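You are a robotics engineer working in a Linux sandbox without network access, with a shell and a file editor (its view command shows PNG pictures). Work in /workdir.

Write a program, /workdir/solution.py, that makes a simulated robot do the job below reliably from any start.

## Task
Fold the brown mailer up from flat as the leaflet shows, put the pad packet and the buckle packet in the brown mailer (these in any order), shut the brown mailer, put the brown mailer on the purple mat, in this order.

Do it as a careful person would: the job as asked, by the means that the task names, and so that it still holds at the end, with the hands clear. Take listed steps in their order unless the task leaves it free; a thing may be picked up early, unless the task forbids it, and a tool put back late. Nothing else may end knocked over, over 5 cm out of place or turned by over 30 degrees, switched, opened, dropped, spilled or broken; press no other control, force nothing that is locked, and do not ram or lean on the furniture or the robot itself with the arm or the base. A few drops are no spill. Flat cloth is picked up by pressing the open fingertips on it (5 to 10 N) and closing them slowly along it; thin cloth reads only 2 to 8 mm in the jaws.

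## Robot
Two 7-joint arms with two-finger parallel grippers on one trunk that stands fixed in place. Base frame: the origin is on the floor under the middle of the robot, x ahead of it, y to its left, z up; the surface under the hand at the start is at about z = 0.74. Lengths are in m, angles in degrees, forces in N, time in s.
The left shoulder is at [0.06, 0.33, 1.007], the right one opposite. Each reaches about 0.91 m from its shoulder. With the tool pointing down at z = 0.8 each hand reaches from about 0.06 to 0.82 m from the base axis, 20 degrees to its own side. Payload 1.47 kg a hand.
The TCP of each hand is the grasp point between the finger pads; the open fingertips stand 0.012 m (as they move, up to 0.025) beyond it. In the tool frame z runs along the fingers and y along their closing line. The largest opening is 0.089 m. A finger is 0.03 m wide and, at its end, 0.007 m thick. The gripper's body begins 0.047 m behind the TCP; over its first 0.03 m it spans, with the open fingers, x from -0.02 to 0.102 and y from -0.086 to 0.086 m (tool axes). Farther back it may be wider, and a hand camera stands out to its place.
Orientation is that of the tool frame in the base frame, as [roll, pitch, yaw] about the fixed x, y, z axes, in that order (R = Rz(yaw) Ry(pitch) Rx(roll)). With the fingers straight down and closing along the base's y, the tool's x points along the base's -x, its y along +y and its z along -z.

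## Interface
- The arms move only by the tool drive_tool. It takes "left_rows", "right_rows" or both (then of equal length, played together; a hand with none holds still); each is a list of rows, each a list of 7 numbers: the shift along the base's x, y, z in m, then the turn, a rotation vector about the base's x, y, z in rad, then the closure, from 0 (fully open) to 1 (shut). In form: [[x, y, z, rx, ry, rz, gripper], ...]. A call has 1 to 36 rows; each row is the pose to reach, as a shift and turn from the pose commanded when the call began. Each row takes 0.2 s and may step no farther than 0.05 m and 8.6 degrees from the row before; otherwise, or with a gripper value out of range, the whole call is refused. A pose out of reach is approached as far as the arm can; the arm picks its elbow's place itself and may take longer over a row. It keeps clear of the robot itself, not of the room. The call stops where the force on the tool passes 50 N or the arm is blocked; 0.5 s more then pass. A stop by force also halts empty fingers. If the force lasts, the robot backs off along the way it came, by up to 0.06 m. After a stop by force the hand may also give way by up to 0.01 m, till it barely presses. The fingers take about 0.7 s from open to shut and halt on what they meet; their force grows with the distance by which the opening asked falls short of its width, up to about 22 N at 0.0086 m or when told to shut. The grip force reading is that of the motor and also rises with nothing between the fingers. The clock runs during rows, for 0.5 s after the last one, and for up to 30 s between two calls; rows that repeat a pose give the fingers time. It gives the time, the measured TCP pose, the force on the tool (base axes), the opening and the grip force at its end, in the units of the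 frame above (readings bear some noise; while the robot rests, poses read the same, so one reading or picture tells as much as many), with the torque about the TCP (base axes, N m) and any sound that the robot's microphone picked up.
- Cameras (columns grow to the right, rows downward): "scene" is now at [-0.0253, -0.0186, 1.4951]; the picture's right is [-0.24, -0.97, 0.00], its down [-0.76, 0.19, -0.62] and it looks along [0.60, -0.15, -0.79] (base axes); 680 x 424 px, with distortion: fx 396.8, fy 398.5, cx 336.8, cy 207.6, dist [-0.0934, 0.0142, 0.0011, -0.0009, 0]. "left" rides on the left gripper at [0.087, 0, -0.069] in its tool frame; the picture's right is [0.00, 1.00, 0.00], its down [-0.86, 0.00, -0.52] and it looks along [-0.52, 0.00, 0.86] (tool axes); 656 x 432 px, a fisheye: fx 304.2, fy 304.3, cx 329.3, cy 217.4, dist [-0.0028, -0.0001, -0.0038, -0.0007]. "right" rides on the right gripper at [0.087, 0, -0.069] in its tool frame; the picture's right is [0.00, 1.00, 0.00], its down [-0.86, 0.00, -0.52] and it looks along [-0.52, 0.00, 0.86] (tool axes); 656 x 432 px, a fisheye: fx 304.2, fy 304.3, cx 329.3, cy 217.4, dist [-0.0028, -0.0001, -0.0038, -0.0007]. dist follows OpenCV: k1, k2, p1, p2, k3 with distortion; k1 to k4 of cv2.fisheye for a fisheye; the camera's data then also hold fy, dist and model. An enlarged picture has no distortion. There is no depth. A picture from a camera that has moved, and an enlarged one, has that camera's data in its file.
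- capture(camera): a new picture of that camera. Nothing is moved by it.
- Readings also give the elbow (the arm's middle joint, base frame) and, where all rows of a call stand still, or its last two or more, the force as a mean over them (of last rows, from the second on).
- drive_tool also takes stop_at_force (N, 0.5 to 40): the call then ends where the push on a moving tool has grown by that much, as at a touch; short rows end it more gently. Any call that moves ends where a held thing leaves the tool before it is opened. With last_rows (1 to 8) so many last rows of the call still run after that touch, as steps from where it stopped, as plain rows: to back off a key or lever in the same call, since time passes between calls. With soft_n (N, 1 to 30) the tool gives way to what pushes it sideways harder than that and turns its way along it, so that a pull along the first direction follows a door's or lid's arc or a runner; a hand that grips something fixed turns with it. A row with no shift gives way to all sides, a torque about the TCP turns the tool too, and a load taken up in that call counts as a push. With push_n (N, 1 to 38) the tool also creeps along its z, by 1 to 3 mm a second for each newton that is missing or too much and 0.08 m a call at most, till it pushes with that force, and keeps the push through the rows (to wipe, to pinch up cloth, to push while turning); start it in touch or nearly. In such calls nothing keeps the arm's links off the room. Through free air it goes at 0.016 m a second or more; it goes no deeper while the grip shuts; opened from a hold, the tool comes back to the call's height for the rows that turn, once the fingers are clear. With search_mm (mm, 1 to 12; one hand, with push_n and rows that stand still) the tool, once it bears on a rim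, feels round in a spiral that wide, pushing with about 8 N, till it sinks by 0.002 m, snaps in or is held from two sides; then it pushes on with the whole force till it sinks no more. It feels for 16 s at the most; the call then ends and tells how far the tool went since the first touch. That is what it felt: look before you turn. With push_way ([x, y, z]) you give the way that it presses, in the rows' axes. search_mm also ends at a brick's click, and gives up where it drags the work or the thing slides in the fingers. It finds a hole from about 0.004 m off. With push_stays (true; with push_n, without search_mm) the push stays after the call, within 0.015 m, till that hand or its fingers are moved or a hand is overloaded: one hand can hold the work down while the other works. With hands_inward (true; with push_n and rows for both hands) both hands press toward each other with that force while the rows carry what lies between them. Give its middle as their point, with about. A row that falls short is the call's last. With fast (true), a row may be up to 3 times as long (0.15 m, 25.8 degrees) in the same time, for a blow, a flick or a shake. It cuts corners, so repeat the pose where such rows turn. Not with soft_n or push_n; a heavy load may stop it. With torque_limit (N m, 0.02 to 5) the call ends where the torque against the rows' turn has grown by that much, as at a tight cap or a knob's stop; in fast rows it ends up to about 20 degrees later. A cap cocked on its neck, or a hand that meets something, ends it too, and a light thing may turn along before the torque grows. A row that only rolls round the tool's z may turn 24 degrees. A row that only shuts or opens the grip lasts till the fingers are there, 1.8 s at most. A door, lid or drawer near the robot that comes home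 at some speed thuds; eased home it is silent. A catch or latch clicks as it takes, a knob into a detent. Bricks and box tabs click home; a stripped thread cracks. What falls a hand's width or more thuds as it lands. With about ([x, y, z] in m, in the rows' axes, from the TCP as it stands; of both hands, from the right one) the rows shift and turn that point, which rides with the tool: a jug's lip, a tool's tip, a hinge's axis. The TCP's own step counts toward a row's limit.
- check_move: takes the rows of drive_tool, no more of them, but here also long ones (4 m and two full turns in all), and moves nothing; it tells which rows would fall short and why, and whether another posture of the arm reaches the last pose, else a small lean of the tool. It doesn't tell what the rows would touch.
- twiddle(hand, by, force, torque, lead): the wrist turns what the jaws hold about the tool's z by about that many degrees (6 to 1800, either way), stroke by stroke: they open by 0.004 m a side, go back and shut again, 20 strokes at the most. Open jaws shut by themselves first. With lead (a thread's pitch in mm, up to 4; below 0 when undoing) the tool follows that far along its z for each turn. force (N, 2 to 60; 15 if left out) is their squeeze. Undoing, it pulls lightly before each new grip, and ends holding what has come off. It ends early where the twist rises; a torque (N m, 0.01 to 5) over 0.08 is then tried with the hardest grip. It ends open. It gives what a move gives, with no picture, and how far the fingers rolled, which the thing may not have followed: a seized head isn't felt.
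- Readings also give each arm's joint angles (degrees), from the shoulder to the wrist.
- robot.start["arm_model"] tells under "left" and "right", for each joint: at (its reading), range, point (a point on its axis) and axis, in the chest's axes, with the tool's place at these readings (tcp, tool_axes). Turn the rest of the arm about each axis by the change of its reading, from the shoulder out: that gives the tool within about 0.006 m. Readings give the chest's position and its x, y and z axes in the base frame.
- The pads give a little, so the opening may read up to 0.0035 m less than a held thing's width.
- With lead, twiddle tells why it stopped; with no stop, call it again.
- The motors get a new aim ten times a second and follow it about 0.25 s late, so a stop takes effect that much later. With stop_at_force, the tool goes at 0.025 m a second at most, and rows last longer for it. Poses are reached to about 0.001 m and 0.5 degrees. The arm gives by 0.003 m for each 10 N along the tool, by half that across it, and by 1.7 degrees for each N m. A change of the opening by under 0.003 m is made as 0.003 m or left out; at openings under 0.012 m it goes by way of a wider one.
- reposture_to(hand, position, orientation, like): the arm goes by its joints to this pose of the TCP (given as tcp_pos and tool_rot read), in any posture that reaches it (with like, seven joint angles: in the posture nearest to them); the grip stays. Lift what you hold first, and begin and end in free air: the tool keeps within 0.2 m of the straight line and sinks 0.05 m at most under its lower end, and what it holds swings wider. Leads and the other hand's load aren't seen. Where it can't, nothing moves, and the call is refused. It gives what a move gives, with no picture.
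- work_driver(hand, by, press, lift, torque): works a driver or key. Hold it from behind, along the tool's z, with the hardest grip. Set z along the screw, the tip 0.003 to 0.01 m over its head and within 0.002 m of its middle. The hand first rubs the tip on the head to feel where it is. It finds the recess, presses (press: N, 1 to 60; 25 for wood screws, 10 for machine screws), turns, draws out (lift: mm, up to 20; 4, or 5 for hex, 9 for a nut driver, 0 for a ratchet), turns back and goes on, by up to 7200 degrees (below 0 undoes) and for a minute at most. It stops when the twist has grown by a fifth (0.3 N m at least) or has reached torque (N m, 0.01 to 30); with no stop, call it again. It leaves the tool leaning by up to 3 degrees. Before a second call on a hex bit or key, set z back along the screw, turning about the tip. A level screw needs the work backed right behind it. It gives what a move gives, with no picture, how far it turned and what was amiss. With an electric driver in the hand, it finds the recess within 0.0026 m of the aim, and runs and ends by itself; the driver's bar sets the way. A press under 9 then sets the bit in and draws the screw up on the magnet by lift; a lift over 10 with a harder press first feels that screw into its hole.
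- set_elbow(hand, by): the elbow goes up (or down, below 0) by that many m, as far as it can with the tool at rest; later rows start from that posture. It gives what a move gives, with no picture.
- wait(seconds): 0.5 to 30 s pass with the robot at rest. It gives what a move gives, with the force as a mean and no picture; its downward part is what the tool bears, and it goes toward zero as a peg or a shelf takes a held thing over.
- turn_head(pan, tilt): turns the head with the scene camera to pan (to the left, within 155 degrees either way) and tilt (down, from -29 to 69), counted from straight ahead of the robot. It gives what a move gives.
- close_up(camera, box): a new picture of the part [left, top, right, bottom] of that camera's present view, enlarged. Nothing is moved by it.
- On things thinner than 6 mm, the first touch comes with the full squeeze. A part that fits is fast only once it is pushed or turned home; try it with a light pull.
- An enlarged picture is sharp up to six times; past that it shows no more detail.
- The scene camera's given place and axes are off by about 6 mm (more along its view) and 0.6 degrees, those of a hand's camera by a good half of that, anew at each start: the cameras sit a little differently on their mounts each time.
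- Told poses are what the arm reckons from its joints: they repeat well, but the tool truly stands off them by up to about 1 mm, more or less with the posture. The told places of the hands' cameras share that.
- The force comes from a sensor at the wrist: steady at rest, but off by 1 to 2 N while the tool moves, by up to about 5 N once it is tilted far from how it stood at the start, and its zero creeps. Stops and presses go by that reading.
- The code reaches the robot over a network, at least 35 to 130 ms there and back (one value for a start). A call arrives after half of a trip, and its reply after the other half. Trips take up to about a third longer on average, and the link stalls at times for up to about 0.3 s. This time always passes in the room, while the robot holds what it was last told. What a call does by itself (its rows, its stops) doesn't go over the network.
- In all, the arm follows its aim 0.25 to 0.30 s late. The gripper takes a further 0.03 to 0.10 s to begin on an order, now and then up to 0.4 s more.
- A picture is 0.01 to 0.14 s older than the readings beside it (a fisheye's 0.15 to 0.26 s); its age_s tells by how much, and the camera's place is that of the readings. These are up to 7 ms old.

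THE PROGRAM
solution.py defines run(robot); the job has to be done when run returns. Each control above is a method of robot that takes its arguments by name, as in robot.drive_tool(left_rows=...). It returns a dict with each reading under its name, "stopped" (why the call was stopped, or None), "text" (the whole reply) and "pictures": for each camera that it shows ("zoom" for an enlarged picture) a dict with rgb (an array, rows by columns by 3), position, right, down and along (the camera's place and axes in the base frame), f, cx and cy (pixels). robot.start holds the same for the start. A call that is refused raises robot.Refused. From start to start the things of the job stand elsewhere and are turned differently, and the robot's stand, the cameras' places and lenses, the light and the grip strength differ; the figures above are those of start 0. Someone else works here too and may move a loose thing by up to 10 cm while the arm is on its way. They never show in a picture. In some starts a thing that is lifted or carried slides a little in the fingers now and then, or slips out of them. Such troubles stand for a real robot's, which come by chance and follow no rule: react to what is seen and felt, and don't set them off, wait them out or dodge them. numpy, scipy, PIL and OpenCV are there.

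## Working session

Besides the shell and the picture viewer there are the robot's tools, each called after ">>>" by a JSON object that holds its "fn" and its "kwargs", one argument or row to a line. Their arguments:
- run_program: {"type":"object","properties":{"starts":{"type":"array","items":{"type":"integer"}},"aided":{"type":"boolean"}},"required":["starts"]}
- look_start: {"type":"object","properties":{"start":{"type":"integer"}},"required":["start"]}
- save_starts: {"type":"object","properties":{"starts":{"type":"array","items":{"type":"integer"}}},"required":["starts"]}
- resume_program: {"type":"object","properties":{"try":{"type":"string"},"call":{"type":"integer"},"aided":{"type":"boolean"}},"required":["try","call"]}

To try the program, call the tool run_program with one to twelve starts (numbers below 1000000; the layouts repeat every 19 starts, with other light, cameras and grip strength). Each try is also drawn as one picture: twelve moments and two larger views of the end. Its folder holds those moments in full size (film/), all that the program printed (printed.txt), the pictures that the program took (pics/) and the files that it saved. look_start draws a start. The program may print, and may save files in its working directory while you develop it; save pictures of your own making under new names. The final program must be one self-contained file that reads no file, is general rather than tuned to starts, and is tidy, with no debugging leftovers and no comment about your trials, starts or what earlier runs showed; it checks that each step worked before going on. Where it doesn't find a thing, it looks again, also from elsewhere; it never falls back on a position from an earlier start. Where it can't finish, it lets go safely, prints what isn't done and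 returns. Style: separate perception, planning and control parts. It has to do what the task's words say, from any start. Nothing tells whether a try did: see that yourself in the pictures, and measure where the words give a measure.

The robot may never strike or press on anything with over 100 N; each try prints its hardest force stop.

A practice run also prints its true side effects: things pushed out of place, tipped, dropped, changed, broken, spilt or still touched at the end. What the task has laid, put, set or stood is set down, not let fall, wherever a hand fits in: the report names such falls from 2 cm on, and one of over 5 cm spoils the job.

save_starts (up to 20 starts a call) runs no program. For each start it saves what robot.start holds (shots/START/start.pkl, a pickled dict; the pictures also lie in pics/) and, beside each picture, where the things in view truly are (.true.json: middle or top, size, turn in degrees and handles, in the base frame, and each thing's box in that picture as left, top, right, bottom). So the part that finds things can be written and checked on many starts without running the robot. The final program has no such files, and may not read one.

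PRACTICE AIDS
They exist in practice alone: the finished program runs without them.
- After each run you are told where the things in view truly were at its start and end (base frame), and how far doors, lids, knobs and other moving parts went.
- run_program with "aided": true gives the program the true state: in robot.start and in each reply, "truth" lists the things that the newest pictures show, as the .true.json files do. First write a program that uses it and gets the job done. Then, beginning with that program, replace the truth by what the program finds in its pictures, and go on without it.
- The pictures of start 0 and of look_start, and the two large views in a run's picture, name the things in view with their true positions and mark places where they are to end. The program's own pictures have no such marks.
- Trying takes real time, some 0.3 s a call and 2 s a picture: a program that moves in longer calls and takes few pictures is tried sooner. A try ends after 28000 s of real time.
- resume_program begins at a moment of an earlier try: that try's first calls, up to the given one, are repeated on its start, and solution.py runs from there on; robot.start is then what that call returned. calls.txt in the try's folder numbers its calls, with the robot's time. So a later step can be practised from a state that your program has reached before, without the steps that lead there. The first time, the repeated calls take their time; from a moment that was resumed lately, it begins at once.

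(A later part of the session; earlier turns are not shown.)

```bash
cd /workdir && cat src/e_job.py
```

```text
# ================================================================================================
# The job
# ================================================================================================

class Job:
    """The steps of the job, each checked by eye or by feel and tried again where it failed."""

    def __init__(self, robot):
        self.arms, self.eyes = Arms(robot), Eyes(robot)
        self.route = []
        self.steps = [
            ("lay the blank out", self.lay_out),
            ("fold the front wall up", self.fold_front),
            ("fold the back wall up", self.fold_back),
            ("fold the right ears in", lambda: self.fold_ears(RIGHT)),
            ("roll the right wall over", lambda: self.roll_side(RIGHT)),
            ("fold the left ears in", lambda: self.fold_ears(LEFT)),
            ("roll the left wall over", lambda: self.roll_side(LEFT)),
            ("square the walls", self.square_walls),
            ("lock the side walls", self.lock_sides),
            ("put the buckle packet in", lambda: self.pack("buckle")),
            ("put the pad packet in", lambda: self.pack("pad")),
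            ("fold the tuck flap", self.fold_tuck),
            ("fold the right wing", lambda: self.fold_wing(RIGHT)),
            ("fold the left wing", lambda: self.fold_wing(LEFT)),
            ("shut the lid", self.shut),
            ("put the mailer on the mat", self.dispatch),
        ]
        self.holds = {}

    def run(self):
        while self.steps:
            self.attempt(self.steps[0][1])
            self.steps.pop(0)

    def attempt(self, step, tries=4):
        for tries_left in reversed(range(tries)):
            try:
                return step()
            except Hitch as hitch:
                if not tries_left:
                    raise GiveUp(hitch) from hitch
                self.withdraw()

    def withdraw(self):
        """Let go of whatever is held and take both hands out of the way."""
        arms = self.arms
        for side in HAND:
            if side not in self.holds:
                if arms.aimed(side).tip[2] < 150:
                    eased = arms.relaxed(side).but(gap=np.clip(arms.gap(side) + 12, 25, FULL_GAP))
                    arms.follow(side, [eased] * 3 + [eased.backed(90)])
                arms.stand_aside(side)
        self.let_go(*reversed(self.holds))

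    # --- Looking --------------------------------------------------------------------------------

    def find(self, what, finder):
        found = self.eyes.search(finder)
        if found is None:
            raise Hitch(f"the {what} is not in sight")
        return found

    def locate(self):
        """Look at the mailer and take its frame for the moves to come."""
        self.eyes.inspect()
        if not self.eyes.track():
            self.withdraw()
            self.find("mailer", self.eyes.find_mailer)
            raise Hitch("the mailer is not where it was")
        self.arms.frame = self.eyes.mailer.place

    def fold(self, name):
        return self.eyes.mailer.folds.get(name, 0)

    # --- Holding --------------------------------------------------------------------------------

    def hold_down(self, spot, force):
        """Press the card on the table with the left hand."""
        arms = self.arms
        if self.holds.get(LEFT) is spot:
            return
        arms.repose(LEFT, spot.moved(-70, -10, 130))
        self.locate()
        arms.follow(LEFT, [spot.moved(z=80)])
        arms.press(LEFT, spot, force)
        self.holds[LEFT] = spot

    def hold_wall(self, side):
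        """Pinch a finished side wall."""
        arms = self.arms
        if self.holds.get(side) is WALL_GRIP:
            return
        self.let_go(*HAND)
        above = WALL_GRIP.but(gap=30).backed(75)
        arms.repose(side, above.moved(80, 0, 20).on(side), LEANING_POSTURE)
        self.locate()
        closing = [WALL_GRIP.but(gap=gap) for gap in (30, 14, 0, 0, 0)]
        arms.follow(side, on_side(side, [above, *closing, WALL_GRIP.moved(z=-4)]))
        self.holds[side] = WALL_GRIP
        if not 7.5 < arms.gap(side) < 12:
            raise Hitch("the wall is not between the fingers")

    def let_go(self, *sides):
        """Take holding hands off the mailer and out of the way."""
        arms = self.arms
        for side in filter(self.holds.get, sides):
            spot = self.holds.pop(side)
            if spot is WALL_GRIP or spot is WALL_PINCH:
                eased = arms.aimed(side).but(z=arms.relaxed(side).tip[2])
                opened = eased.but(gap=30 if spot is WALL_GRIP else 84)
                arms.follow(side, [eased, opened, opened, opened.backed(85)])
            else:
                arms.lift(side, 85)
            arms.follow(side, [arms.aimed(side).but(x=170 * side, z=120).moved(y=-15)])
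            arms.stand_aside(side)

    # --- Laying the blank out -------------------------------------------------------------------

    def lay_out(self):
        arms, eyes = self.arms, self.eyes
        arms.stand_aside(*HAND, pose=OUT_OF_VIEW)
        eyes.face_bench()
        mat = self.find("mat", Plan.mat)
        start = self.find("blank", eyes.find_mailer)
        depth = eyes.plan.free_depth(-200, 160)
        goal = work_place(mat, depth)
        pivot = turning_point(goal, depth, eyes.plan.corners[0, 1])
        self.route = drag_route(start, pivot, goal)
        for name, centre in eyes.plan.packets().items():
            if clearance(centre, self.route) < 35:
                self.attempt(lambda: self.park(name, self.pick(name)))
        self.drag(pivot, goal)
        self.calibrate()

    def drag(self, pivot, goal):
        arms, eyes = self.arms, self.eyes
        arms.frame = BENCH
        for _ in range(6):
            if eyes.mailer.place.near(goal, 22, 4):
                return
            paths = drag_stroke(eyes.mailer.place, pivot, goal)
            if arms.aimed(RIGHT).tip[2] > 120:
                for side, path in paths.items():
                    arms.repose(side, path[0].moved(z=60))
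            else:
                arms.move(paths)
            self.find("blank", eyes.find_mailer)
        raise Hitch("the blank does not slide")

    def calibrate(self):
        arms, eyes = self.arms, self.eyes
        arms.frame, views = eyes.mailer.place, []
        for side in HAND:
            arms.repose(side, CALIBRATION_POSES[0].on(side))
        first, last = CALIBRATION_POSES
        for path in ([first], [Pose((first.tip + last.tip) / 2, aim(155)), last]):
            arms.move({side: on_side(side, path + path[-1:] * 2) for side in HAND},
                      swing=16, fast=True)
            views += [eyes.view(camera) for camera in HAND.values()]
        arms.stand_aside(*HAND)
        if not eyes.calibrate(views):
            raise Hitch("the cameras do not agree on the blank")
        eyes.assume(dict.fromkeys(list(PANELS)[1:], 0))
        arms.frame = eyes.mailer.place

    # --- Folding the tray -----------------------------------------------------------------------

    def fold_front(self):
        arms, eyes = self.arms, self.eyes
        self.hold_down(FRONT_HOLD, 30)
        self.locate()
        arms.repose(RIGHT, FRONT_PEEL.hover().moved(x=90))
        if self.fold("front") < 12:
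            arms.crack(RIGHT, FRONT_PEEL)
        else:
            arms.follow(RIGHT, [FRONT_PEEL.hover().moved(x=35)])
        arms.crease(RIGHT, *front_crease(), seconds=4)
        arms.stand_aside(RIGHT)
        self.let_go(*HAND)
        eyes.inspect()
        angle = eyes.read({a: {"front": a, **{f"{word} front ear": -30 * (a > 60)
                                              for word in HAND.values()}}
                           for a in range(0, 111, 3)})
        if angle < 70:
            raise Hitch("the front wall does not stand")

    def fold_back(self):
        arms, eyes = self.arms, self.eyes
        if self.fold("back") < 25:
            self.hold_down(BACK_HOLD, 20)
            self.locate()
            arms.repose(RIGHT, BACK_PEEL.hover().moved(x=60, y=-40))
            arms.follow(RIGHT, BACK_PEEL.raise_to(95, arms.crack(RIGHT, BACK_PEEL)))
            if arms.force(RIGHT)[1] < 1:
                raise Hitch("the back wall did not come up")
            arms.follow(RIGHT, back_release())
            eyes.assume({"back": 39})
            arms.lift(LEFT, 90)
            arms.follow(LEFT, [FLAP_HOLD.moved(z=90)])
            arms.press(LEFT, FLAP_HOLD, 25)
            self.holds[LEFT] = FLAP_HOLD
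        else:
            self.hold_down(FLAP_HOLD, 25)
            arms.repose(RIGHT, Pose((220, 60, 190), aim(0)))
        arms.crease(RIGHT, *back_crease(min(self.fold("back") - 3, 70)), seconds=4)
        arms.stand_aside(RIGHT)
        self.let_go(*HAND)
        eyes.inspect()
        angle = eyes.read({a: {"back": a, **{f"{word} back ear": -30 * (a > 60)
                                             for word in HAND.values()}}
                           for a in range(0, 111, 2)})
        eyes.read_fold("front", 60, 100, 2)
        if angle < 84:
            raise Hitch("the back wall does not stand")

    def hold_for(self, side):
        """Steady the tray while the hand of a side builds that side."""
        if -side in self.holds:
            return
        if self.fold(f"{HAND[-side]} crest") > 60:
            self.hold_wall(-side)
        elif side == RIGHT:
            self.hold_down(FLOOR_HOLD, 18)
        else:
            self.roll_side(RIGHT)

    def fold_ears(self, side):
        arms, eyes = self.arms, self.eyes
        ears = {1: f"{HAND[side]} back ear", -1: f"{HAND[side]} front ear"}
        self.hold_for(side)
        self.locate()
        for way, name in ears.items():
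            if self.fold(name) < 75:
                come, bend, leave = ear_crease(side, way)
                arms.crease(side, come + bend, leave, seconds=3.5)
        arms.stand_aside(side)
        eyes.assume(dict.fromkeys(ears.values(), 92))
        eyes.inspect()
        eyes.read_fold("back", 64, 100, 2)
        eyes.read_fold("front", 64, 100, 2)
        if min([eyes.read_fold(name, -40, 120, 4) for name in ears.values()]) < 75:
            raise Hitch("an ear does not stay folded")

    def read_side(self, side):
        self.eyes.inspect()
        return self.eyes.read({shape: roll_folds(side, shape) for shape in ROLL_SHAPES})

    def roll_side(self, side):
        """Roll a side wall over its ears and keep it pinched."""
        arms, peel = self.arms, SIDE_PEEL[side]
        if side in self.holds:
            return
        shape = self.read_side(side)
        if shape == "seated":
            return
        self.hold_for(side)
        self.locate()
        if shape == "rolled":
            arms.follow(side, [WALL_PINCH.but(z=z, gap=30).on(side) for z in (110, 24)])
            arms.follow(side, [WALL_PINCH.on(side)] * 4)
        elif shape == "sprung":
            arms.follow(side, roll_gather(side) + roll_home(side))
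        else:
            arms.follow(side, [peel.hover()])
            touch = arms.crack(side, peel) if shape == "flat" else 2
            arms.follow(side, peel.raise_to(100, touch) + roll_over(side) + roll_home(side))
        self.holds[side] = WALL_PINCH
        if not 7.5 < arms.gap(side) < 12:
            raise Hitch("the side wall did not close")
        self.eyes.assume(roll_folds(side, "rolled"))
        arms.follow(side, [arms.aimed(side).moved(z=-6)])
        if self.holds[-side] is FLOOR_HOLD:
            self.let_go(-side)

    def square_walls(self):
        """Push the front and back walls upright, so that their ears sink under the crests."""
        arms, eyes = self.arms, self.eyes
        self.hold_for(LEFT)
        self.let_go(LEFT)
        self.read_side(LEFT)
        self.locate()
        arms.follow(LEFT, wall_nudges())
        arms.stand_aside(LEFT)
        eyes.inspect()
        if min(eyes.read_fold(name, 70, 100, 2) for name in ("back", "front")) < 84:
            raise Hitch("the walls lean outward")

    def lock_sides(self):
        """Slide the pinches down the walls: the pads draw the liners' tabs into the floor."""
        arms = self.arms
        for side in (RIGHT, LEFT):
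            self.roll_side(side)
        sides = [side for side, hold in self.holds.items() if hold is WALL_PINCH]
        for _ in range(7):
            arms.move({side: [arms.aimed(side).moved(1.6 * side, -0.5, -3)] for side in sides})
        arms.wait(2)
        self.eyes.assume({"front": 90, "back": 90})
        self.let_go(*HAND)
        if [self.read_side(side) for side in HAND] != ["seated"] * 2:
            raise Hitch("a side wall did not lock")

    # --- Handling the packets -------------------------------------------------------------------

    def find_packet(self, name):
        self.arms.stand_aside(LEFT, pose=OUT_OF_VIEW)
        return self.find(f"{name} packet", lambda plan: plan.packets().get(name))

    def pick(self, name):
        """Take a packet in the left hand and lift it off the table. Gives the grasp."""
        arms, eyes = self.arms, self.eyes
        arms.frame = BENCH
        near = self.find_packet(name)
        rough, _ = fit_packet(eyes.zoom(near[None], margin=90), name, near)
        grasp = choose_grasp(name, rough)
        gap = min(grasp.width + 26, FULL_GAP)
        arms.repose(LEFT, grasp.pose(rough.x, rough.y).moved(z=90))
        arms.follow(LEFT, [grasp.pose(rough.x, rough.y).moved(z=35).but(gap=gap)] * 2)
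        place, clarity = fit_packet(eyes.view("left"), name, rough)
        if clarity < CLEAR_EDGES or abs(wrap(place.yaw - rough.yaw, 180)) > 20:
            raise Hitch(f"the {name} packet is not where it was")
        grasp = grasp._replace(camera=grasp.camera + wrap(place.yaw - grasp.camera, 90))
        spot = grasp.pose(place.x, place.y).but(gap=gap)
        arms.follow(LEFT, [spot.moved(z=22)])
        if arms.follow(LEFT, [spot], step=5, stop_at_force=8):
            raise Hitch("a finger came down on something")
        held = spot.but(gap=grasp.width - 10)
        arms.follow(LEFT, [held] * 4 + [held.moved(z=z) for z in (8, 24)], holding=True)
        if abs(arms.gap(LEFT) - grasp.width) > 5:
            raise Hitch(f"the {name} packet is not in the fingers")
        return grasp

    def set_down(self, pose):
        """Lower the held packet to a pose, or until it bears, and let go of it."""
        arms = self.arms
        pose = pose.but(gap=arms.aimed(LEFT).gap)
        arms.follow(LEFT, [pose], step=5, holding=True, stop_at_force=5)
        if arms.aimed(LEFT).tip[2] > pose.tip[2] + 12:
            raise Hitch("the packet came down on something")
        opened = arms.aimed(LEFT).but(gap=arms.gap(LEFT) + 8)
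        arms.follow(LEFT, [opened] * 4 + [opened.moved(z=20), opened.moved(z=85)])

    def park(self, name, grasp):
        """Put a held packet down out of the blank's way."""
        arms, plan = self.arms, self.eyes.plan
        others = [centre for other, centre in plan.packets().items() if other != name]
        x, y, _ = parking_spot(arms.aimed(LEFT).tip, others, self.route, plan.corners)
        arms.follow(LEFT, [arms.aimed(LEFT).but(x, y)], step=25, holding=True)
        self.set_down(grasp.pose(x, y))

    def pack(self, name):
        arms = self.arms
        grasp = self.pick(name)
        if grasp.lean != GRASP_LEAN or grasp.width != PACKET_SIZE[name][1]:
            self.park(name, grasp)
            grasp = self.pick(name)
        self.locate()
        path, berth = into_tray(name, arms.aimed(LEFT), grasp)
        arms.follow(LEFT, [pose.but(gap=arms.aimed(LEFT).gap) for pose in path],
                    step=25, holding=True)
        self.eyes.view("left")
        self.set_down(berth)
        arms.follow(LEFT, [arms.aimed(LEFT).but(y=22, z=100)] * 2)
        self.eyes.view("left")
        arms.follow(LEFT, [arms.aimed(LEFT).but(-170, -10, 120)])
        arms.stand_aside(LEFT, pose=OUT_OF_VIEW)
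        self.locate()

    # --- Shutting and carrying ------------------------------------------------------------------

    def fold_tuck(self):
        arms = self.arms
        self.hold_wall(LEFT)
        self.locate()
        come, bend, leave = tuck_crease()
        arms.repose(RIGHT, come[0].moved(x=30), TUCK_POSTURE)
        arms.follow(RIGHT, come)
        arms.crease(RIGHT, bend, leave, seconds=4)
        arms.stand_aside(RIGHT)
        self.eyes.inspect()
        if self.eyes.read_fold("tuck", 0, 100, 4) < 55:
            raise Hitch("the tuck flap does not stay folded")

    def fold_wing(self, side):
        arms = self.arms
        self.hold_wall(-side)
        self.locate()
        come, bend, leave = wing_crease(side)
        arms.repose(side, come[0], WING_POSTURE)
        arms.crease(side, come + bend, leave, seconds=4)
        arms.stand_aside(side)
        self.eyes.inspect()
        if self.eyes.read_fold(f"{HAND[side]} wing", 0, 120, 4) < 78:
            raise Hitch("the wing does not stay folded")

    def shut(self):
        arms, eyes = self.arms, self.eyes
        self.let_go(*HAND)
        come, steer, press = lid_shutting()
        arms.repose(RIGHT, CREST_HOLD.moved(80, -10, 60))
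        self.locate()
        arms.follow(RIGHT, [CREST_HOLD.moved(*shift) for shift in (
            (30, -10, 50), (5, 0, 12), (0, 0, 3), (0, 0, 0), (0, 0, -3), (0, -1, -6))])
        self.holds[RIGHT] = CREST_HOLD
        arms.repose(LEFT, come[0])
        arms.follow(LEFT, come)
        arms.follow(LEFT, steer + press, step=10)
        arms.wait(3)
        arms.follow(LEFT, [press[-1].moved(z=10), press[-1].moved(z=50),
                           press[-1].but(x=-170, z=130)])
        arms.stand_aside(LEFT)
        self.let_go(*HAND)
        eyes.assume({"tuck": 90})
        eyes.inspect()
        if eyes.read_fold("lid", 0, 93) < 84:
            raise Hitch("the lid does not stay shut")

    def dispatch(self):
        arms, eyes = self.arms, self.eyes
        arms.stand_aside(RIGHT, pose=OUT_OF_VIEW)
        goal = spot_on_mat(self.find("mat", Plan.mat))
        start_lean, end_lean = carrying_lean(eyes.mailer.place), carrying_lean(goal)
        for side, pose in clamp(-40, start_lean, 60).items():
            arms.repose(side, pose, LEANING_POSTURE if side == LEFT else None)
        self.locate()
        start = arms.frame

        def both(pairs):
            arms.move({side: [pair[side] for pair in pairs] for side in HAND}, step=20)

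        both([clamp(-12, start_lean)])
        arms.tare(RIGHT)
        both([clamp(squeeze, start_lean) for squeeze in (-2, 4.5, 4.5)])
        if arms.force(RIGHT)[0] < 3:
            raise Hitch("the hands do not bear on the mailer")
        both([clamp(4.5, start_lean, lift) for lift in (3, 8, 14)])
        arms.frame = BENCH
        both([{side: pose.out_of(Place(*(1 - s) * np.array(start) + s * np.array(goal)))
               for side, pose in clamp(4.5, start_lean + s * (end_lean - start_lean), 14).items()}
              for s in np.linspace(0, 1, 13)[1:]])
        arms.frame = goal
        eyes.mailer = Mailer(goal, eyes.mailer.folds)
        both([clamp(squeeze, end_lean, lift) for squeeze, lift in (
            (4.5, 8), (4.5, 4), (4.5, 1), (4.5, 1), (0, 1), (-4, 1), (-14, 1), (-25, 100))])
        arms.stand_aside(*HAND, pose=OUT_OF_VIEW)
        self.locate()
        if not arms.frame.near(self.find("mat", Plan.mat), 30, 10):
            raise Hitch("the mailer is not on the mat")


def run(robot):
    job = Job(robot)
    try:
        job.run()
    except (GiveUp, Hitch, robot.Refused) as trouble:
        print(f"Stopped: {trouble}. Not done: {', '.join(what for what, _ in job.steps)}.")
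        try:
            job.withdraw()
        except (Hitch, robot.Refused) as trouble:
            print(f"The hands could not be taken clear: {trouble}.")
```

```bash
cd /workdir && cat src/c_planning.py
```

```text
# ================================================================================================
# Planning
# ================================================================================================

FULL_GAP = 88.9
SHOULDER = {side: np.array([330.0 * side, 60, 267]) for side in HAND}
MIRROR = np.diag([-1.0, 1, 1])


class Pose(namedtuple("Pose", "tip axes gap")):
    """A hand: the point between its fingertips, its tool axes and the opening of its jaws."""

    def __new__(cls, tip, axes, gap=0):
        return super().__new__(cls, np.array(tip, float), axes, float(gap))

    def but(self, x=None, y=None, z=None, gap=None):
        tip = [old if new is None else new for old, new in zip(self.tip, (x, y, z))]
        return Pose(tip, self.axes, self.gap if gap is None else gap)

    def moved(self, x=0, y=0, z=0):
        return Pose(self.tip + (x, y, z), self.axes, self.gap)

    def backed(self, distance):
        """Drawn back along the fingers."""
        return self.moved(*-distance * self.axes[:, 2])

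    def toward(self, other, share):
        rotation = Rotation.from_rotvec(share * turn_between(self.axes, other.axes)).as_matrix()
        return Pose(self.tip + share * (other.tip - self.tip), rotation @ self.axes,
                    self.gap + share * (other.gap - self.gap))

    def angle_to(self, other):
        return np.degrees(np.linalg.norm(turn_between(self.axes, other.axes)))

    def on(self, side):
        """This pose of the right hand, as it is for the hand of the given side."""
        if side == RIGHT:
            return self
        return Pose(MIRROR @ self.tip, MIRROR @ self.axes * (1, -1, 1), self.gap)

    def out_of(self, place):
        return Pose(place.outward(self.tip), place.axes @ self.axes, self.gap)

    def into(self, place):
        return Pose(place.inward(self.tip), place.axes.T @ self.axes, self.gap)


def on_side(side, path):
    return [pose.on(side) for pose in path]


def aim(camera, toward=0, lean=0):
    """Tool axes with the fingers down, the camera at one azimuth and a lean toward another."""
    return turn(heading(toward + 90), lean) @ turn(Z, camera) @ np.diag([1.0, -1, -1])


def bearing(side, point):
    return azimuth(point - SHOULDER[side])


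def reach_to(side, points):
    return np.linalg.norm((points - SHOULDER[side])[..., :2], axis=-1)


def elbow_out(side, pose):
    """Joint angles like those of an upright hand at this bench pose, with the elbow outward."""
    roll = side * wrap(bearing(side, pose.tip) - azimuth(pose.axes[:, 0]))
    return -50, 25, 80, 125, -25, 55, min(roll + 20, 160)


TUCK_POSTURE = (-112, -18, 110, 121, 80, 83, 53)
WING_POSTURE = (-120, -35, 115, 125, 90, 95, -138)
LEANING_POSTURE = (-35, 25, 62, 143, -55, 30, -100)
ASIDE = Pose((250, 440, 170), aim(-120))
OUT_OF_VIEW = Pose((430, 350, 250), aim(-150))
CALIBRATION_POSES = (Pose((140, 0, 120), aim(-115)), Pose((140, 125, 120), aim(65)))


def finger_reach(axes, way, gap=0):
    """How far the fingertips stand out from the point between them, along a way."""
    x, y, z = axes.T @ way
    return 12 * abs(x) + (6 + gap / 2) * abs(y) + 3 * np.hypot(x, z) - 3 * z


def pad_at(point, axes, gap, facing):
    """The pose in which the pad that faces the given way has its lower edge at a point."""
    closing = axes[:, 1] * np.sign(axes[:, 1] @ facing)
    return Pose(np.asarray(point) + closing * gap / 2, axes, gap)


def pads_at(first, second, camera):
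    """The pose in which the lower edges of the two pads are at two points."""
    apart = np.subtract(second, first)
    y = unit(apart)
    x = unit(heading(camera) - y * (heading(camera) @ y))
    y = y * -np.sign(np.cross(x, y)[2])
    return Pose(first + apart / 2, np.stack([x, y, np.cross(x, y)], 1), np.linalg.norm(apart))


class Flap(namedtuple("Flap", "hinge flat folding")):
    """A panel that runs from `hinge` along `flat` when unfolded and turns toward `folding`."""

    def along(self, angle):
        return self.flat * cosd(angle) + self.folding * sind(angle)

    def point(self, radius, angle, behind=HALF_CARD):
        return self.hinge + radius * self.along(angle) - behind * self.along(angle + 90)

    def pushed(self, axes, radius, angle):
        """Shut fingers against the panel's outer face."""
        behind = HALF_CARD + finger_reach(axes, self.along(angle + 90))
        return Pose(self.point(radius, angle, behind), axes)


class Peel:
    """Lifting a flap off the table by the friction of one pad on the flap's free edge.

    `push` is the force on the edge. A small lift to `trial` lets the pad bite, and one to `crack`
    breaks the fresh crease, while the pad moves in by `give` to follow a flap that bends.
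    """

    GAP, LEAN = 60, 7

    def __init__(self, hinge, outward, length, camera, push, trial, crack, give):
        self.flap = Flap(np.array([*hinge, HALF_CARD]), outward, Z)
        self.length, self.camera = length, camera
        self.push, self.trial, self.crack, self.give = push, trial, crack, give

    def axes(self, angle):
        x = turn(np.cross(self.flap.flat, Z), angle) @ heading(self.camera)
        z = -self.flap.along(90 - self.LEAN)
        z = unit(z - x * (x @ z))
        return np.stack([x, np.cross(z, x), z], 1)

    def at(self, inset, angle):
        """The pad `inset` inside the flap's edge, with the flap at an angle."""
        point = self.flap.point(self.length - inset, angle)
        return pad_at(point, self.axes(angle), self.GAP, -self.flap.flat)

    def on_table(self, inset):
        return self.at(inset, 0).moved(z=-1.5)

    def under(self, angle, overlap, inset):
        """The flap's edge resting `overlap` up the pad."""
        pose = self.at(0, angle)
        return pose.moved(*(overlap * pose.axes[:, 2] - inset * self.flap.flat))

    def hover(self, height=100):
        return self.at(-5, 0).moved(z=height)

    def meet(self, inset):
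        return [self.hover(2)] + [self.on_table(v) for v in (-5, -5, 0, inset, inset)]

    def bite(self, inset):
        shares = (0.15, 0.3, 0.45, 0.6, 0.8, 1, 1, 1, 1, 1, 1, 0.7, 0.5, 0.3)
        return ([self.on_table(inset)] * 2 + [self.at(inset, self.trial * s) for s in shares]
                + [self.at(inset / 2, self.trial * 0.15), self.at(-3, self.trial * 0.1)]
                + [self.on_table(v) for v in (-3, 0, inset, inset)])

    def lower(self, inset):
        shares = ((1, 1), (1, 1), (0.9, 0.8), (0.8, 0.6), (0.6, 0.45), (0.3, 0.3), (0, 0.25))
        return ([self.at(inset * a, self.crack * b) for a, b in shares]
                + [self.at(-5, self.crack * 0.2)])

    def raise_to(self, end, touch):
        """Carry the cracked flap up. `touch` is the inset at which the pad meets its edge."""
        return [self.under(3.5, 6, -6)] + [
            self.under(a, 6 + max(0, a - 32) / 5, (touch + self.push / 2) * cosd(a))
            for a in (4, *np.linspace(4, end, 22))]


# --- Moving the blank ---------------------------------------------------------------------------

NOTCH, NOTCH_ANGLE = np.array([132, 53, 0]), 24
SMALL_TURN = 15


def work_place(mat, free_depth):
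    """Where the mailer is folded: squarely before the robot, clear of mat and leaflet."""
    return Place(min(0, mat.x - MAT_SIZE[0] / 2 - 235), min(475, free_depth - 282), 0)


def turning_point(goal, free_depth, table_front):
    """Where the blank has room to turn about its centre."""
    y = min(max(goal.y + BLANK_CENTRE[1], table_front + 170), free_depth - BLANK_RADIUS - 20)
    return np.array([goal.x - 10, y, 0])


def notch_pose(side, place, diagonal, play):
    """Shut fingers on the table, in the notch between an ear and a side flap."""
    x_way = side * np.sign(cosd(place.yaw + diagonal * NOTCH_ANGLE))
    signs = np.array([x_way, x_way * diagonal, 0])
    corner = place.outward(signs * NOTCH)
    lean = np.interp(reach_to(side, corner), (630, 760), (0, 28))
    axes = aim(-90 - 35 * side, bearing(side, corner) + 180, lean)
    tip = corner + (finger_reach(axes, -Z) + 0.3) * Z
    for way in (place.axes * signs).T[:2]:
        tip += way * (finger_reach(axes, -way) + play)
    return Pose(tip, axes)


def drag_stroke(start, pivot, goal):
    """Paths for two fingers that cage the blank by opposite notches and slide it to the goal.

    A large turn is made about the pivot, and only as far as the arms get without crossing.
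    """
    wanted = wrap(goal.yaw - start.yaw)

    def rate(diagonal):
        first = wrap(start.yaw + diagonal * NOTCH_ANGLE, 180)
        last = np.clip(first + wanted, -72, 72)
        return abs(first) > 72, abs(first + wanted - last), max(abs(first), abs(last))

    diagonal = min((1, -1), key=rate)
    left_over = rate(diagonal)[1]
    centre = start.outward(BLANK_CENTRE)
    yaw = start.yaw + wanted - np.sign(wanted) * left_over
    stops = [(*centre, start.yaw)]
    if abs(wanted) > SMALL_TURN:
        stops += [(*pivot, start.yaw), (*pivot, yaw)]
    if not left_over:
        stops += [(*goal.outward(BLANK_CENTRE), yaw)]
    places = [start]
    for a, b in zip(stops, stops[1:]):
        count = 2 + int(np.abs(np.subtract(b, a) / (5.5, 5.5, 1, 2.2)).max())
        places += [Place(*(stop[:3] - turn(Z, stop[3]) @ BLANK_CENTRE)[:2], stop[3])
                   for stop in np.linspace(a, b, count)]
    paths = {}
    for side in HAND:
        come, leave = ([notch_pose(side, place, diagonal, 22).moved(z=z) for z in (40, 8, 1)]
                       + [notch_pose(side, place, diagonal, play) for play in range(22, 0, -4)]
                       for place in (start, places[-1]))
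        paths[side] = come + [notch_pose(side, p, diagonal, 2) for p in places] + leave[::-1]
    return paths


def drag_route(start, pivot, goal):
    """The points that the blank's centre passes."""
    stops = [start.outward(BLANK_CENTRE), goal.outward(BLANK_CENTRE)]
    if abs(wrap(goal.yaw - start.yaw)) > SMALL_TURN:
        stops.insert(1, pivot)
    return np.concatenate([np.linspace(a, b, 12) for a, b in zip(stops, stops[1:])])


def clearance(points, route):
    """How far points are from all that the blank may sweep along a route."""
    return np.linalg.norm(points[..., None, :2] - route[:, :2], axis=-1).min(-1) - BLANK_RADIUS


# --- Folding the tray ---------------------------------------------------------------------------

FRONT_HOLD = Pose((12, 24, 3), aim(-23, 157, 52), 30)
BACK_HOLD = Pose((-10, -8, 3), aim(-80, 180, 35))
FLAP_HOLD = Pose((-170, 0, 3), aim(0, 180, 40), 70)
FLOOR_HOLD = Pose((-45, -3, 3), aim(-70, 200, 28))
FRONT_PEEL = Peel((29, -51.5), -Y, 57, camera=0, push=10, trial=12, crack=40, give=0)
BACK_PEEL = Peel((95, 51.5), Y, 145.1, camera=-19.5, push=5.5, trial=15, crack=40, give=3)
SIDE_PEEL = {side: Peel((88.2 * side, -27), side * X, 119.3, camera=-90, push=4, trial=14,
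                        crack=44, give=4) for side in HAND}
ROLL_SHAPES = {"flat": (0, 0, 0), "cracked": (10, 7, 1), "sagging": (45, 8, 3),
               "raised": (90, 18, 10), "sprung": (51, 46, 63), "rolled": (90, 72, 108),
               "seated": (90, 93, 86)}


def roll_folds(side, shape):
    return {f"{HAND[side]} {name}": angle
            for name, angle in zip(("wall", "crest", "liner"), ROLL_SHAPES[shape])}


def wall(way, x):
    """The front (-1) or back (+1) wall, at one point of its crease."""
    return Flap(np.array([x, 51.5 * way, HALF_CARD]), way * Y, Z)


def front_crease():
    """Paths that overbend the front wall, so that it springs back upright, and that leave it."""
    peel = FRONT_PEEL
    bend = ([peel.at(-5, 2)] + [peel.under(a, 6 + a / 30, 6 * cosd(a)) for a in range(8, 90, 8)]
            + [peel.at(10, a) for a in range(100, 165, 8)])
    leave = [peel.at(10, a) for a in (145, 125, 105, 85, 75)] + [peel.at(10, 75).moved(60, 0, 70)]
    return [[pose.moved(x=35) for pose in path] for path in (bend, leave)]


def back_release():
    peel = BACK_PEEL
    return ([peel.under(a, 18, 0) for a in range(85, 30, -10)]
            + [peel.under(35, 18, -20), peel.under(35, -50, -20)])


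def back_crease(start, end=178):
    """Paths that lift the back wall by the lid's wing, overbend it and leave it."""
    def by_wing(angle, radius=132, x=98):
        return wall(1, x).pushed(aim(0, 0, 15), radius, angle)

    def by_wall(angle, radius=48, x=10):
        return wall(1, x).pushed(aim(0, 90, 12), radius, angle)

    crossing = [by_wall(126, 110, 50), by_wall(128, 50)]
    bend = ([by_wing(start, 190), by_wing(start - 6, 160)]
            + [by_wing(a) for a in np.linspace(start + 9, 125, 9)] + crossing
            + [by_wall(a) for a in np.linspace(136, end, 12)])
    leave = crossing[::-1] + [by_wing(a) for a in range(120, 79, -10)] + [by_wing(76, 160, 190)]
    return bend, leave


def ear_crease(side, way):
    """Paths to the front (-1) or back (+1) ear of a side, to overbend it and to leave it."""
    ear = Flap(np.array([84.9, 51.5 * way, 20]), X, -way * Y)
    towards, leans = ((5, -38), (46, 40)) if way > 0 else ((-35, -15), (35, 35))

    def pushing(angle):
        axes = aim(-104 - 4 * way, *(np.interp(angle, (0, 90), v) for v in (towards, leans)))
        return ear.pushed(axes, np.interp(angle, (0, 80, 120, 170), (38, 30, 28, 36)), angle)

    behind = pushing(-55).but(x=104, y=113 * way)
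    if way > 0:
        come = [behind.but(175, -20, 110), behind.but(x=175, z=60), behind.but(x=150), behind]
    else:
        come = [behind.but(z=85), behind]
    bend = [pushing(a) for a in np.linspace(-35, 168, 12)]
    leave = [pushing(a) for a in (140, 110, 85, 70)] + [pushing(65).moved(60, -8 - 7 * way, 65)]
    return [on_side(side, path) for path in (come, bend, leave)]


def roll_over(side):
    """Bend the raised side flap over the ears and take its free half between the fingers."""
    def outer(x, z, gap, lean=0):
        return pad_at((x, -20, z), aim(-90, 0, lean), gap, -X)

    def inner(x, z, gap, lean=0):
        return pad_at((x, -20, z), aim(-90, 0, lean), gap, X)

    over = [outer(60, 97, 40, 4), outer(52, 88, 32), outer(48, 76, 32), outer(47, 64, 32)]
    over += [outer(47, 52, gap) for gap in (32, 14, 0, 0)] + [inner(44, 56, 0)]
    straddle = [inner(43, 60, gap, -np.interp(gap, (0, 38, 68, 78), (2, 6, 6, 3)))
                for gap in (0, 3, *range(8, 75, 6), 78)] + [inner(44, 54, 78)]
    return on_side(side, over + straddle + [inner(46, 48, gap, 2) for gap in (76, 69, 62, 56, 51)])


def roll_gather(side):
    """Bring a side that has sprung open back up between the fingers."""
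    pads = ((125, 115, 167, 83), (118, 76, 160, 42), (108, 72, 150, 39), (98, 69, 140, 37),
            (88, 68, 130, 38), (77, 68, 120, 40), (66, 67, 110, 42), (56, 65, 100, 44),
            (48, 60, 93, 46), (46, 54, 92, 46))
    return on_side(side, [pads_at((a, -20, b), (c, -20, d), -90) for a, b, c, d in pads])


def roll_home(side):
    """Sweep the liner down against the outer wall, ending with both pinched."""
    path = [pad_at((46, -20, 48), aim(-90, 0, 2), 46, X)]
    for angle, radius, outer in ((115, 42, 90), (125, 44, 90), (135, 46, 91), (145, 46, 92),
                                 (153, 45, 92), (160, 43, 92), (166, 41, 92), (171, 39, 92),
                                 (176, 37, 91)):
        x, z = 81.5 - radius * sind(angle), 60 + radius * cosd(angle)
        path.append(pad_at((x, -20, z), aim(-90), outer - x, X))
    return on_side(side, path + [WALL_PINCH.but(gap=gap) for gap in (8, 0, 0, 0)])


def wall_nudges():
    """The left hand's path to push the back wall upright by its wing, and then the front wall."""
    def back(angle):
        return wall(1, 112).pushed(aim(-90, 10, 40), 120, angle)

    def front(angle):
        return wall(-1, 60).pushed(aim(-90, -60, 20), 45, angle)

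    path = [back(60).but(x=165, y=0), back(66).but(x=165)]
    path += [back(a) for a in (66, 76, 84, 90, 94, 94, 94, 86, 80)]
    path += [back(80).but(x=165), back(80).but(x=165, y=0), front(55).but(z=90)]
    path += [front(a) for a in (55, 70, 80, 87, 93, 93, 93, 82, 70)]
    return on_side(LEFT, path + [front(70).but(z=90), front(70).but(x=170, z=120)])


WALL_PINCH = Pose((84.9, -20, 24), aim(-90))
WALL_GRIP = Pose((84.9, -18, 26), aim(-90, -90, 22))
CREST_PRESS = Pose((81, -20, 75), aim(-90))

# --- Handling the packets -----------------------------------------------------------------------

GRASP_LEAN = 13
PACKET_BERTH = {"pad": (-26, 4), "buckle": (31, 4)}


class Grasp(namedtuple("Grasp", "camera lean width")):
    """A way to hold a packet: the camera's azimuth, the lean toward it, the width in the jaws."""

    def pose(self, x, y, floor=0):
        axes = aim(self.camera, self.camera, self.lean)
        return Pose((x, y, floor + finger_reach(axes, -Z) + 2.5), axes)

    def strain(self, x, y):
        """Below 1 where the left arm's length and wrist allow this grasp at a spot."""
        tip, axes, _ = self.pose(x, y)
        back = SHOULDER[LEFT] - tip + 300 * Z
        wrist = tip - 272 * axes[:, 2] + 76 * unit(back - axes[:, 2] * (back @ axes[:, 2]))
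        return max(np.linalg.norm(wrist - SHOULDER[LEFT]) / 615,
                   abs(wrap(self.camera - bearing(LEFT, tip))) / 145)


def choose_grasp(name, place):
    """The grasp with which a packet can go into the tray, or else one that reaches it."""
    length, width, _ = PACKET_SIZE[name]
    options = [Grasp(place.yaw + swing, lean, size)
               for size, swings in ((width, (0, 180)), (length, (90, 270)))
               for lean in (GRASP_LEAN, -10, -25, -38)
               for swing in sorted(swings, key=lambda s: abs(wrap(place.yaw + s - 40)))]
    return min(options, key=lambda grasp: max(grasp.strain(place.x, place.y), 1))


def parking_spot(packet, others, route, table_corners):
    """The nearest spot in easy reach of the left hand that is clear of blank and packets."""
    low, high = table_corners + [[55], [-55]]
    x, y = np.mgrid[low[0]:high[0]:10, low[1]:high[1]:10]
    spots = np.stack([x.ravel(), y.ravel(), np.zeros(x.size)], 1)
    lack = np.maximum(55 - clearance(spots, route), 0)
    lack += np.maximum(abs(reach_to(LEFT, spots) - 500) - 110, 0)
    for other in others:
        lack += np.maximum(120 - np.linalg.norm(spots - other, axis=1), 0)
    return spots[np.argmin(50 * lack + np.linalg.norm(spots - packet, axis=1))]


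def into_tray(name, start, grasp):
    """Path, in the mailer's frame, that takes a held packet from `start` to over its berth."""
    x, y = PACKET_BERTH[name]
    camera = wrap(grasp.camera - 90) + 90
    gate = np.array([-190, -10, start.tip[2]])
    path = []
    for share in np.linspace(0, 1, 7)[1:]:
        swung = camera + share * (-70 - camera)
        path.append(Pose(start.tip + share * (gate - start.tip), aim(swung, swung, grasp.lean)))
    berth = grasp._replace(camera=-90).pose(x, y, 2 * HALF_CARD)
    berth = Pose(berth.tip + 2.5 * Z, turn(Y, -7 * np.sign(x)) @ berth.axes)
    return path + [berth.but(x=-140, z=85), berth.but(z=85)], berth


# --- Shutting and carrying ----------------------------------------------------------------------

LID = Flap(np.array([-40, 51.5, 58.3]), Z, -Y)
LID_LENGTH = 99.8
CREST_HOLD = pad_at((86.5, 0, 60), aim(-90, 0, 35), 20, X)


def tuck_crease():
    """Paths that pinch the tuck flap from the right, overbend it and leave it."""
    def holding(angle, gap=2):
        fold = turn(X, angle)
        return Pose((0, 51.5, 158.1) + fold @ (55, 0, 27),
                    fold @ aim(0, 0, np.interp(angle, (0, 110), (60, 84))), gap)

    come = [holding(0, 30).moved(90, 0, 50)] + [holding(0, gap) for gap in (30, 12, 2, 2, 2)]
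    leave = [holding(a) for a in (115, 100, 85, 75)] + [holding(75, 24)] * 2
    return come, [holding(a) for a in range(8, 129, 8)], leave + [leave[-1].moved(x=120)]


def wing_crease(side):
    """Paths to a wing of the upright lid, to overbend it and to leave it."""
    wing = Flap(np.array([77, 51.5, 112]), X, -Y)

    def pushing(angle):
        toward = np.interp(angle, (0, 140), (15, -42))
        radius = np.interp(angle, (45, 105), (42, 38))
        return wing.pushed(aim(toward + 175, toward, 68), radius, angle)

    behind = pushing(-15)
    come = [behind.but(185, 20, 130), behind.but(x=165), behind]
    leave = [pushing(a) for a in (140, 115, 90, 70)] + [pushing(70).moved(75, -15, 20)]
    return [on_side(side, p) for p in (come, [pushing(a) for a in range(0, 166, 15)], leave)]


def lid_shutting():
    """Paths on which one finger pulls the lid down while the other steers the tuck flap in."""
    def steering(lid, tuck, on_lid, on_tuck):
        flap = Flap(LID.point(LID_LENGTH, lid, 0), Z, -Y)
        return pads_at(LID.point(on_lid, lid), flap.point(on_tuck, lid + tuck), 0)

    def pressing(lid, on_lid, y, z):
        return pads_at(LID.point(on_lid, lid), (LID.hinge[0], y, z), 0)

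    steer = [steering(*row) for row in (
        (-6, 66, 96, 44), (0, 72, 94, 44), (7, 72, 92, 44), (14, 72, 88, 44), (20, 72, 84, 44),
        (28, 74, 76, 42), (35, 78, 68, 40), (40, 88, 62, 38), (44, 98, 58, 36), (48, 108, 56, 35),
        (52, 114, 55, 34), (56, 116, 55, 33), (60, 114, 55, 31), (64, 110, 55, 28),
        (67, 106, 55, 25))]
    press = [pressing(*row) for row in (
        (70, 56, -49, 73), (75, 57, -54, 73), (81, 58, -56, 70), (86, 59, -56, 67),
        (90, 60, -56, 64), (93, 60, -56, 63), (95, 60, -56, 62.5))]
    return [steer[0].but(-170, 0, 200), steer[0].but(x=-130, z=220), steer[0].but(z=220)], steer, press


def clamp(squeeze, lean, lift=0):
    """Both hands against the shut mailer's ends. The left one leans back to reach farther."""
    poses = {}
    for side, axes, gap in ((LEFT, aim(-60, -150, lean), 0), (RIGHT, aim(180, 0, 20), 56)):
        end = Flap(np.array([88.2 * side, 0, HALF_CARD]), Z, -side * X)
        poses[side] = end.pushed(axes, 34, 0).moved(-side * squeeze, 0, lift).but(gap=gap)
    return poses


def carrying_lean(place):
    return np.interp(reach_to(LEFT, place.origin), (530, 930), (20, 55))


def spot_on_mat(mat):
    """The mat's middle, or a little short of it where the left arm would be at full stretch."""
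    away = (mat.origin - SHOULDER[LEFT])[:2]
    short = np.clip(np.linalg.norm(away) - 940, 0, 18)
    return Place(*(mat.origin[:2] - short * unit(away * (0.6, 1))), mat.yaw)
```

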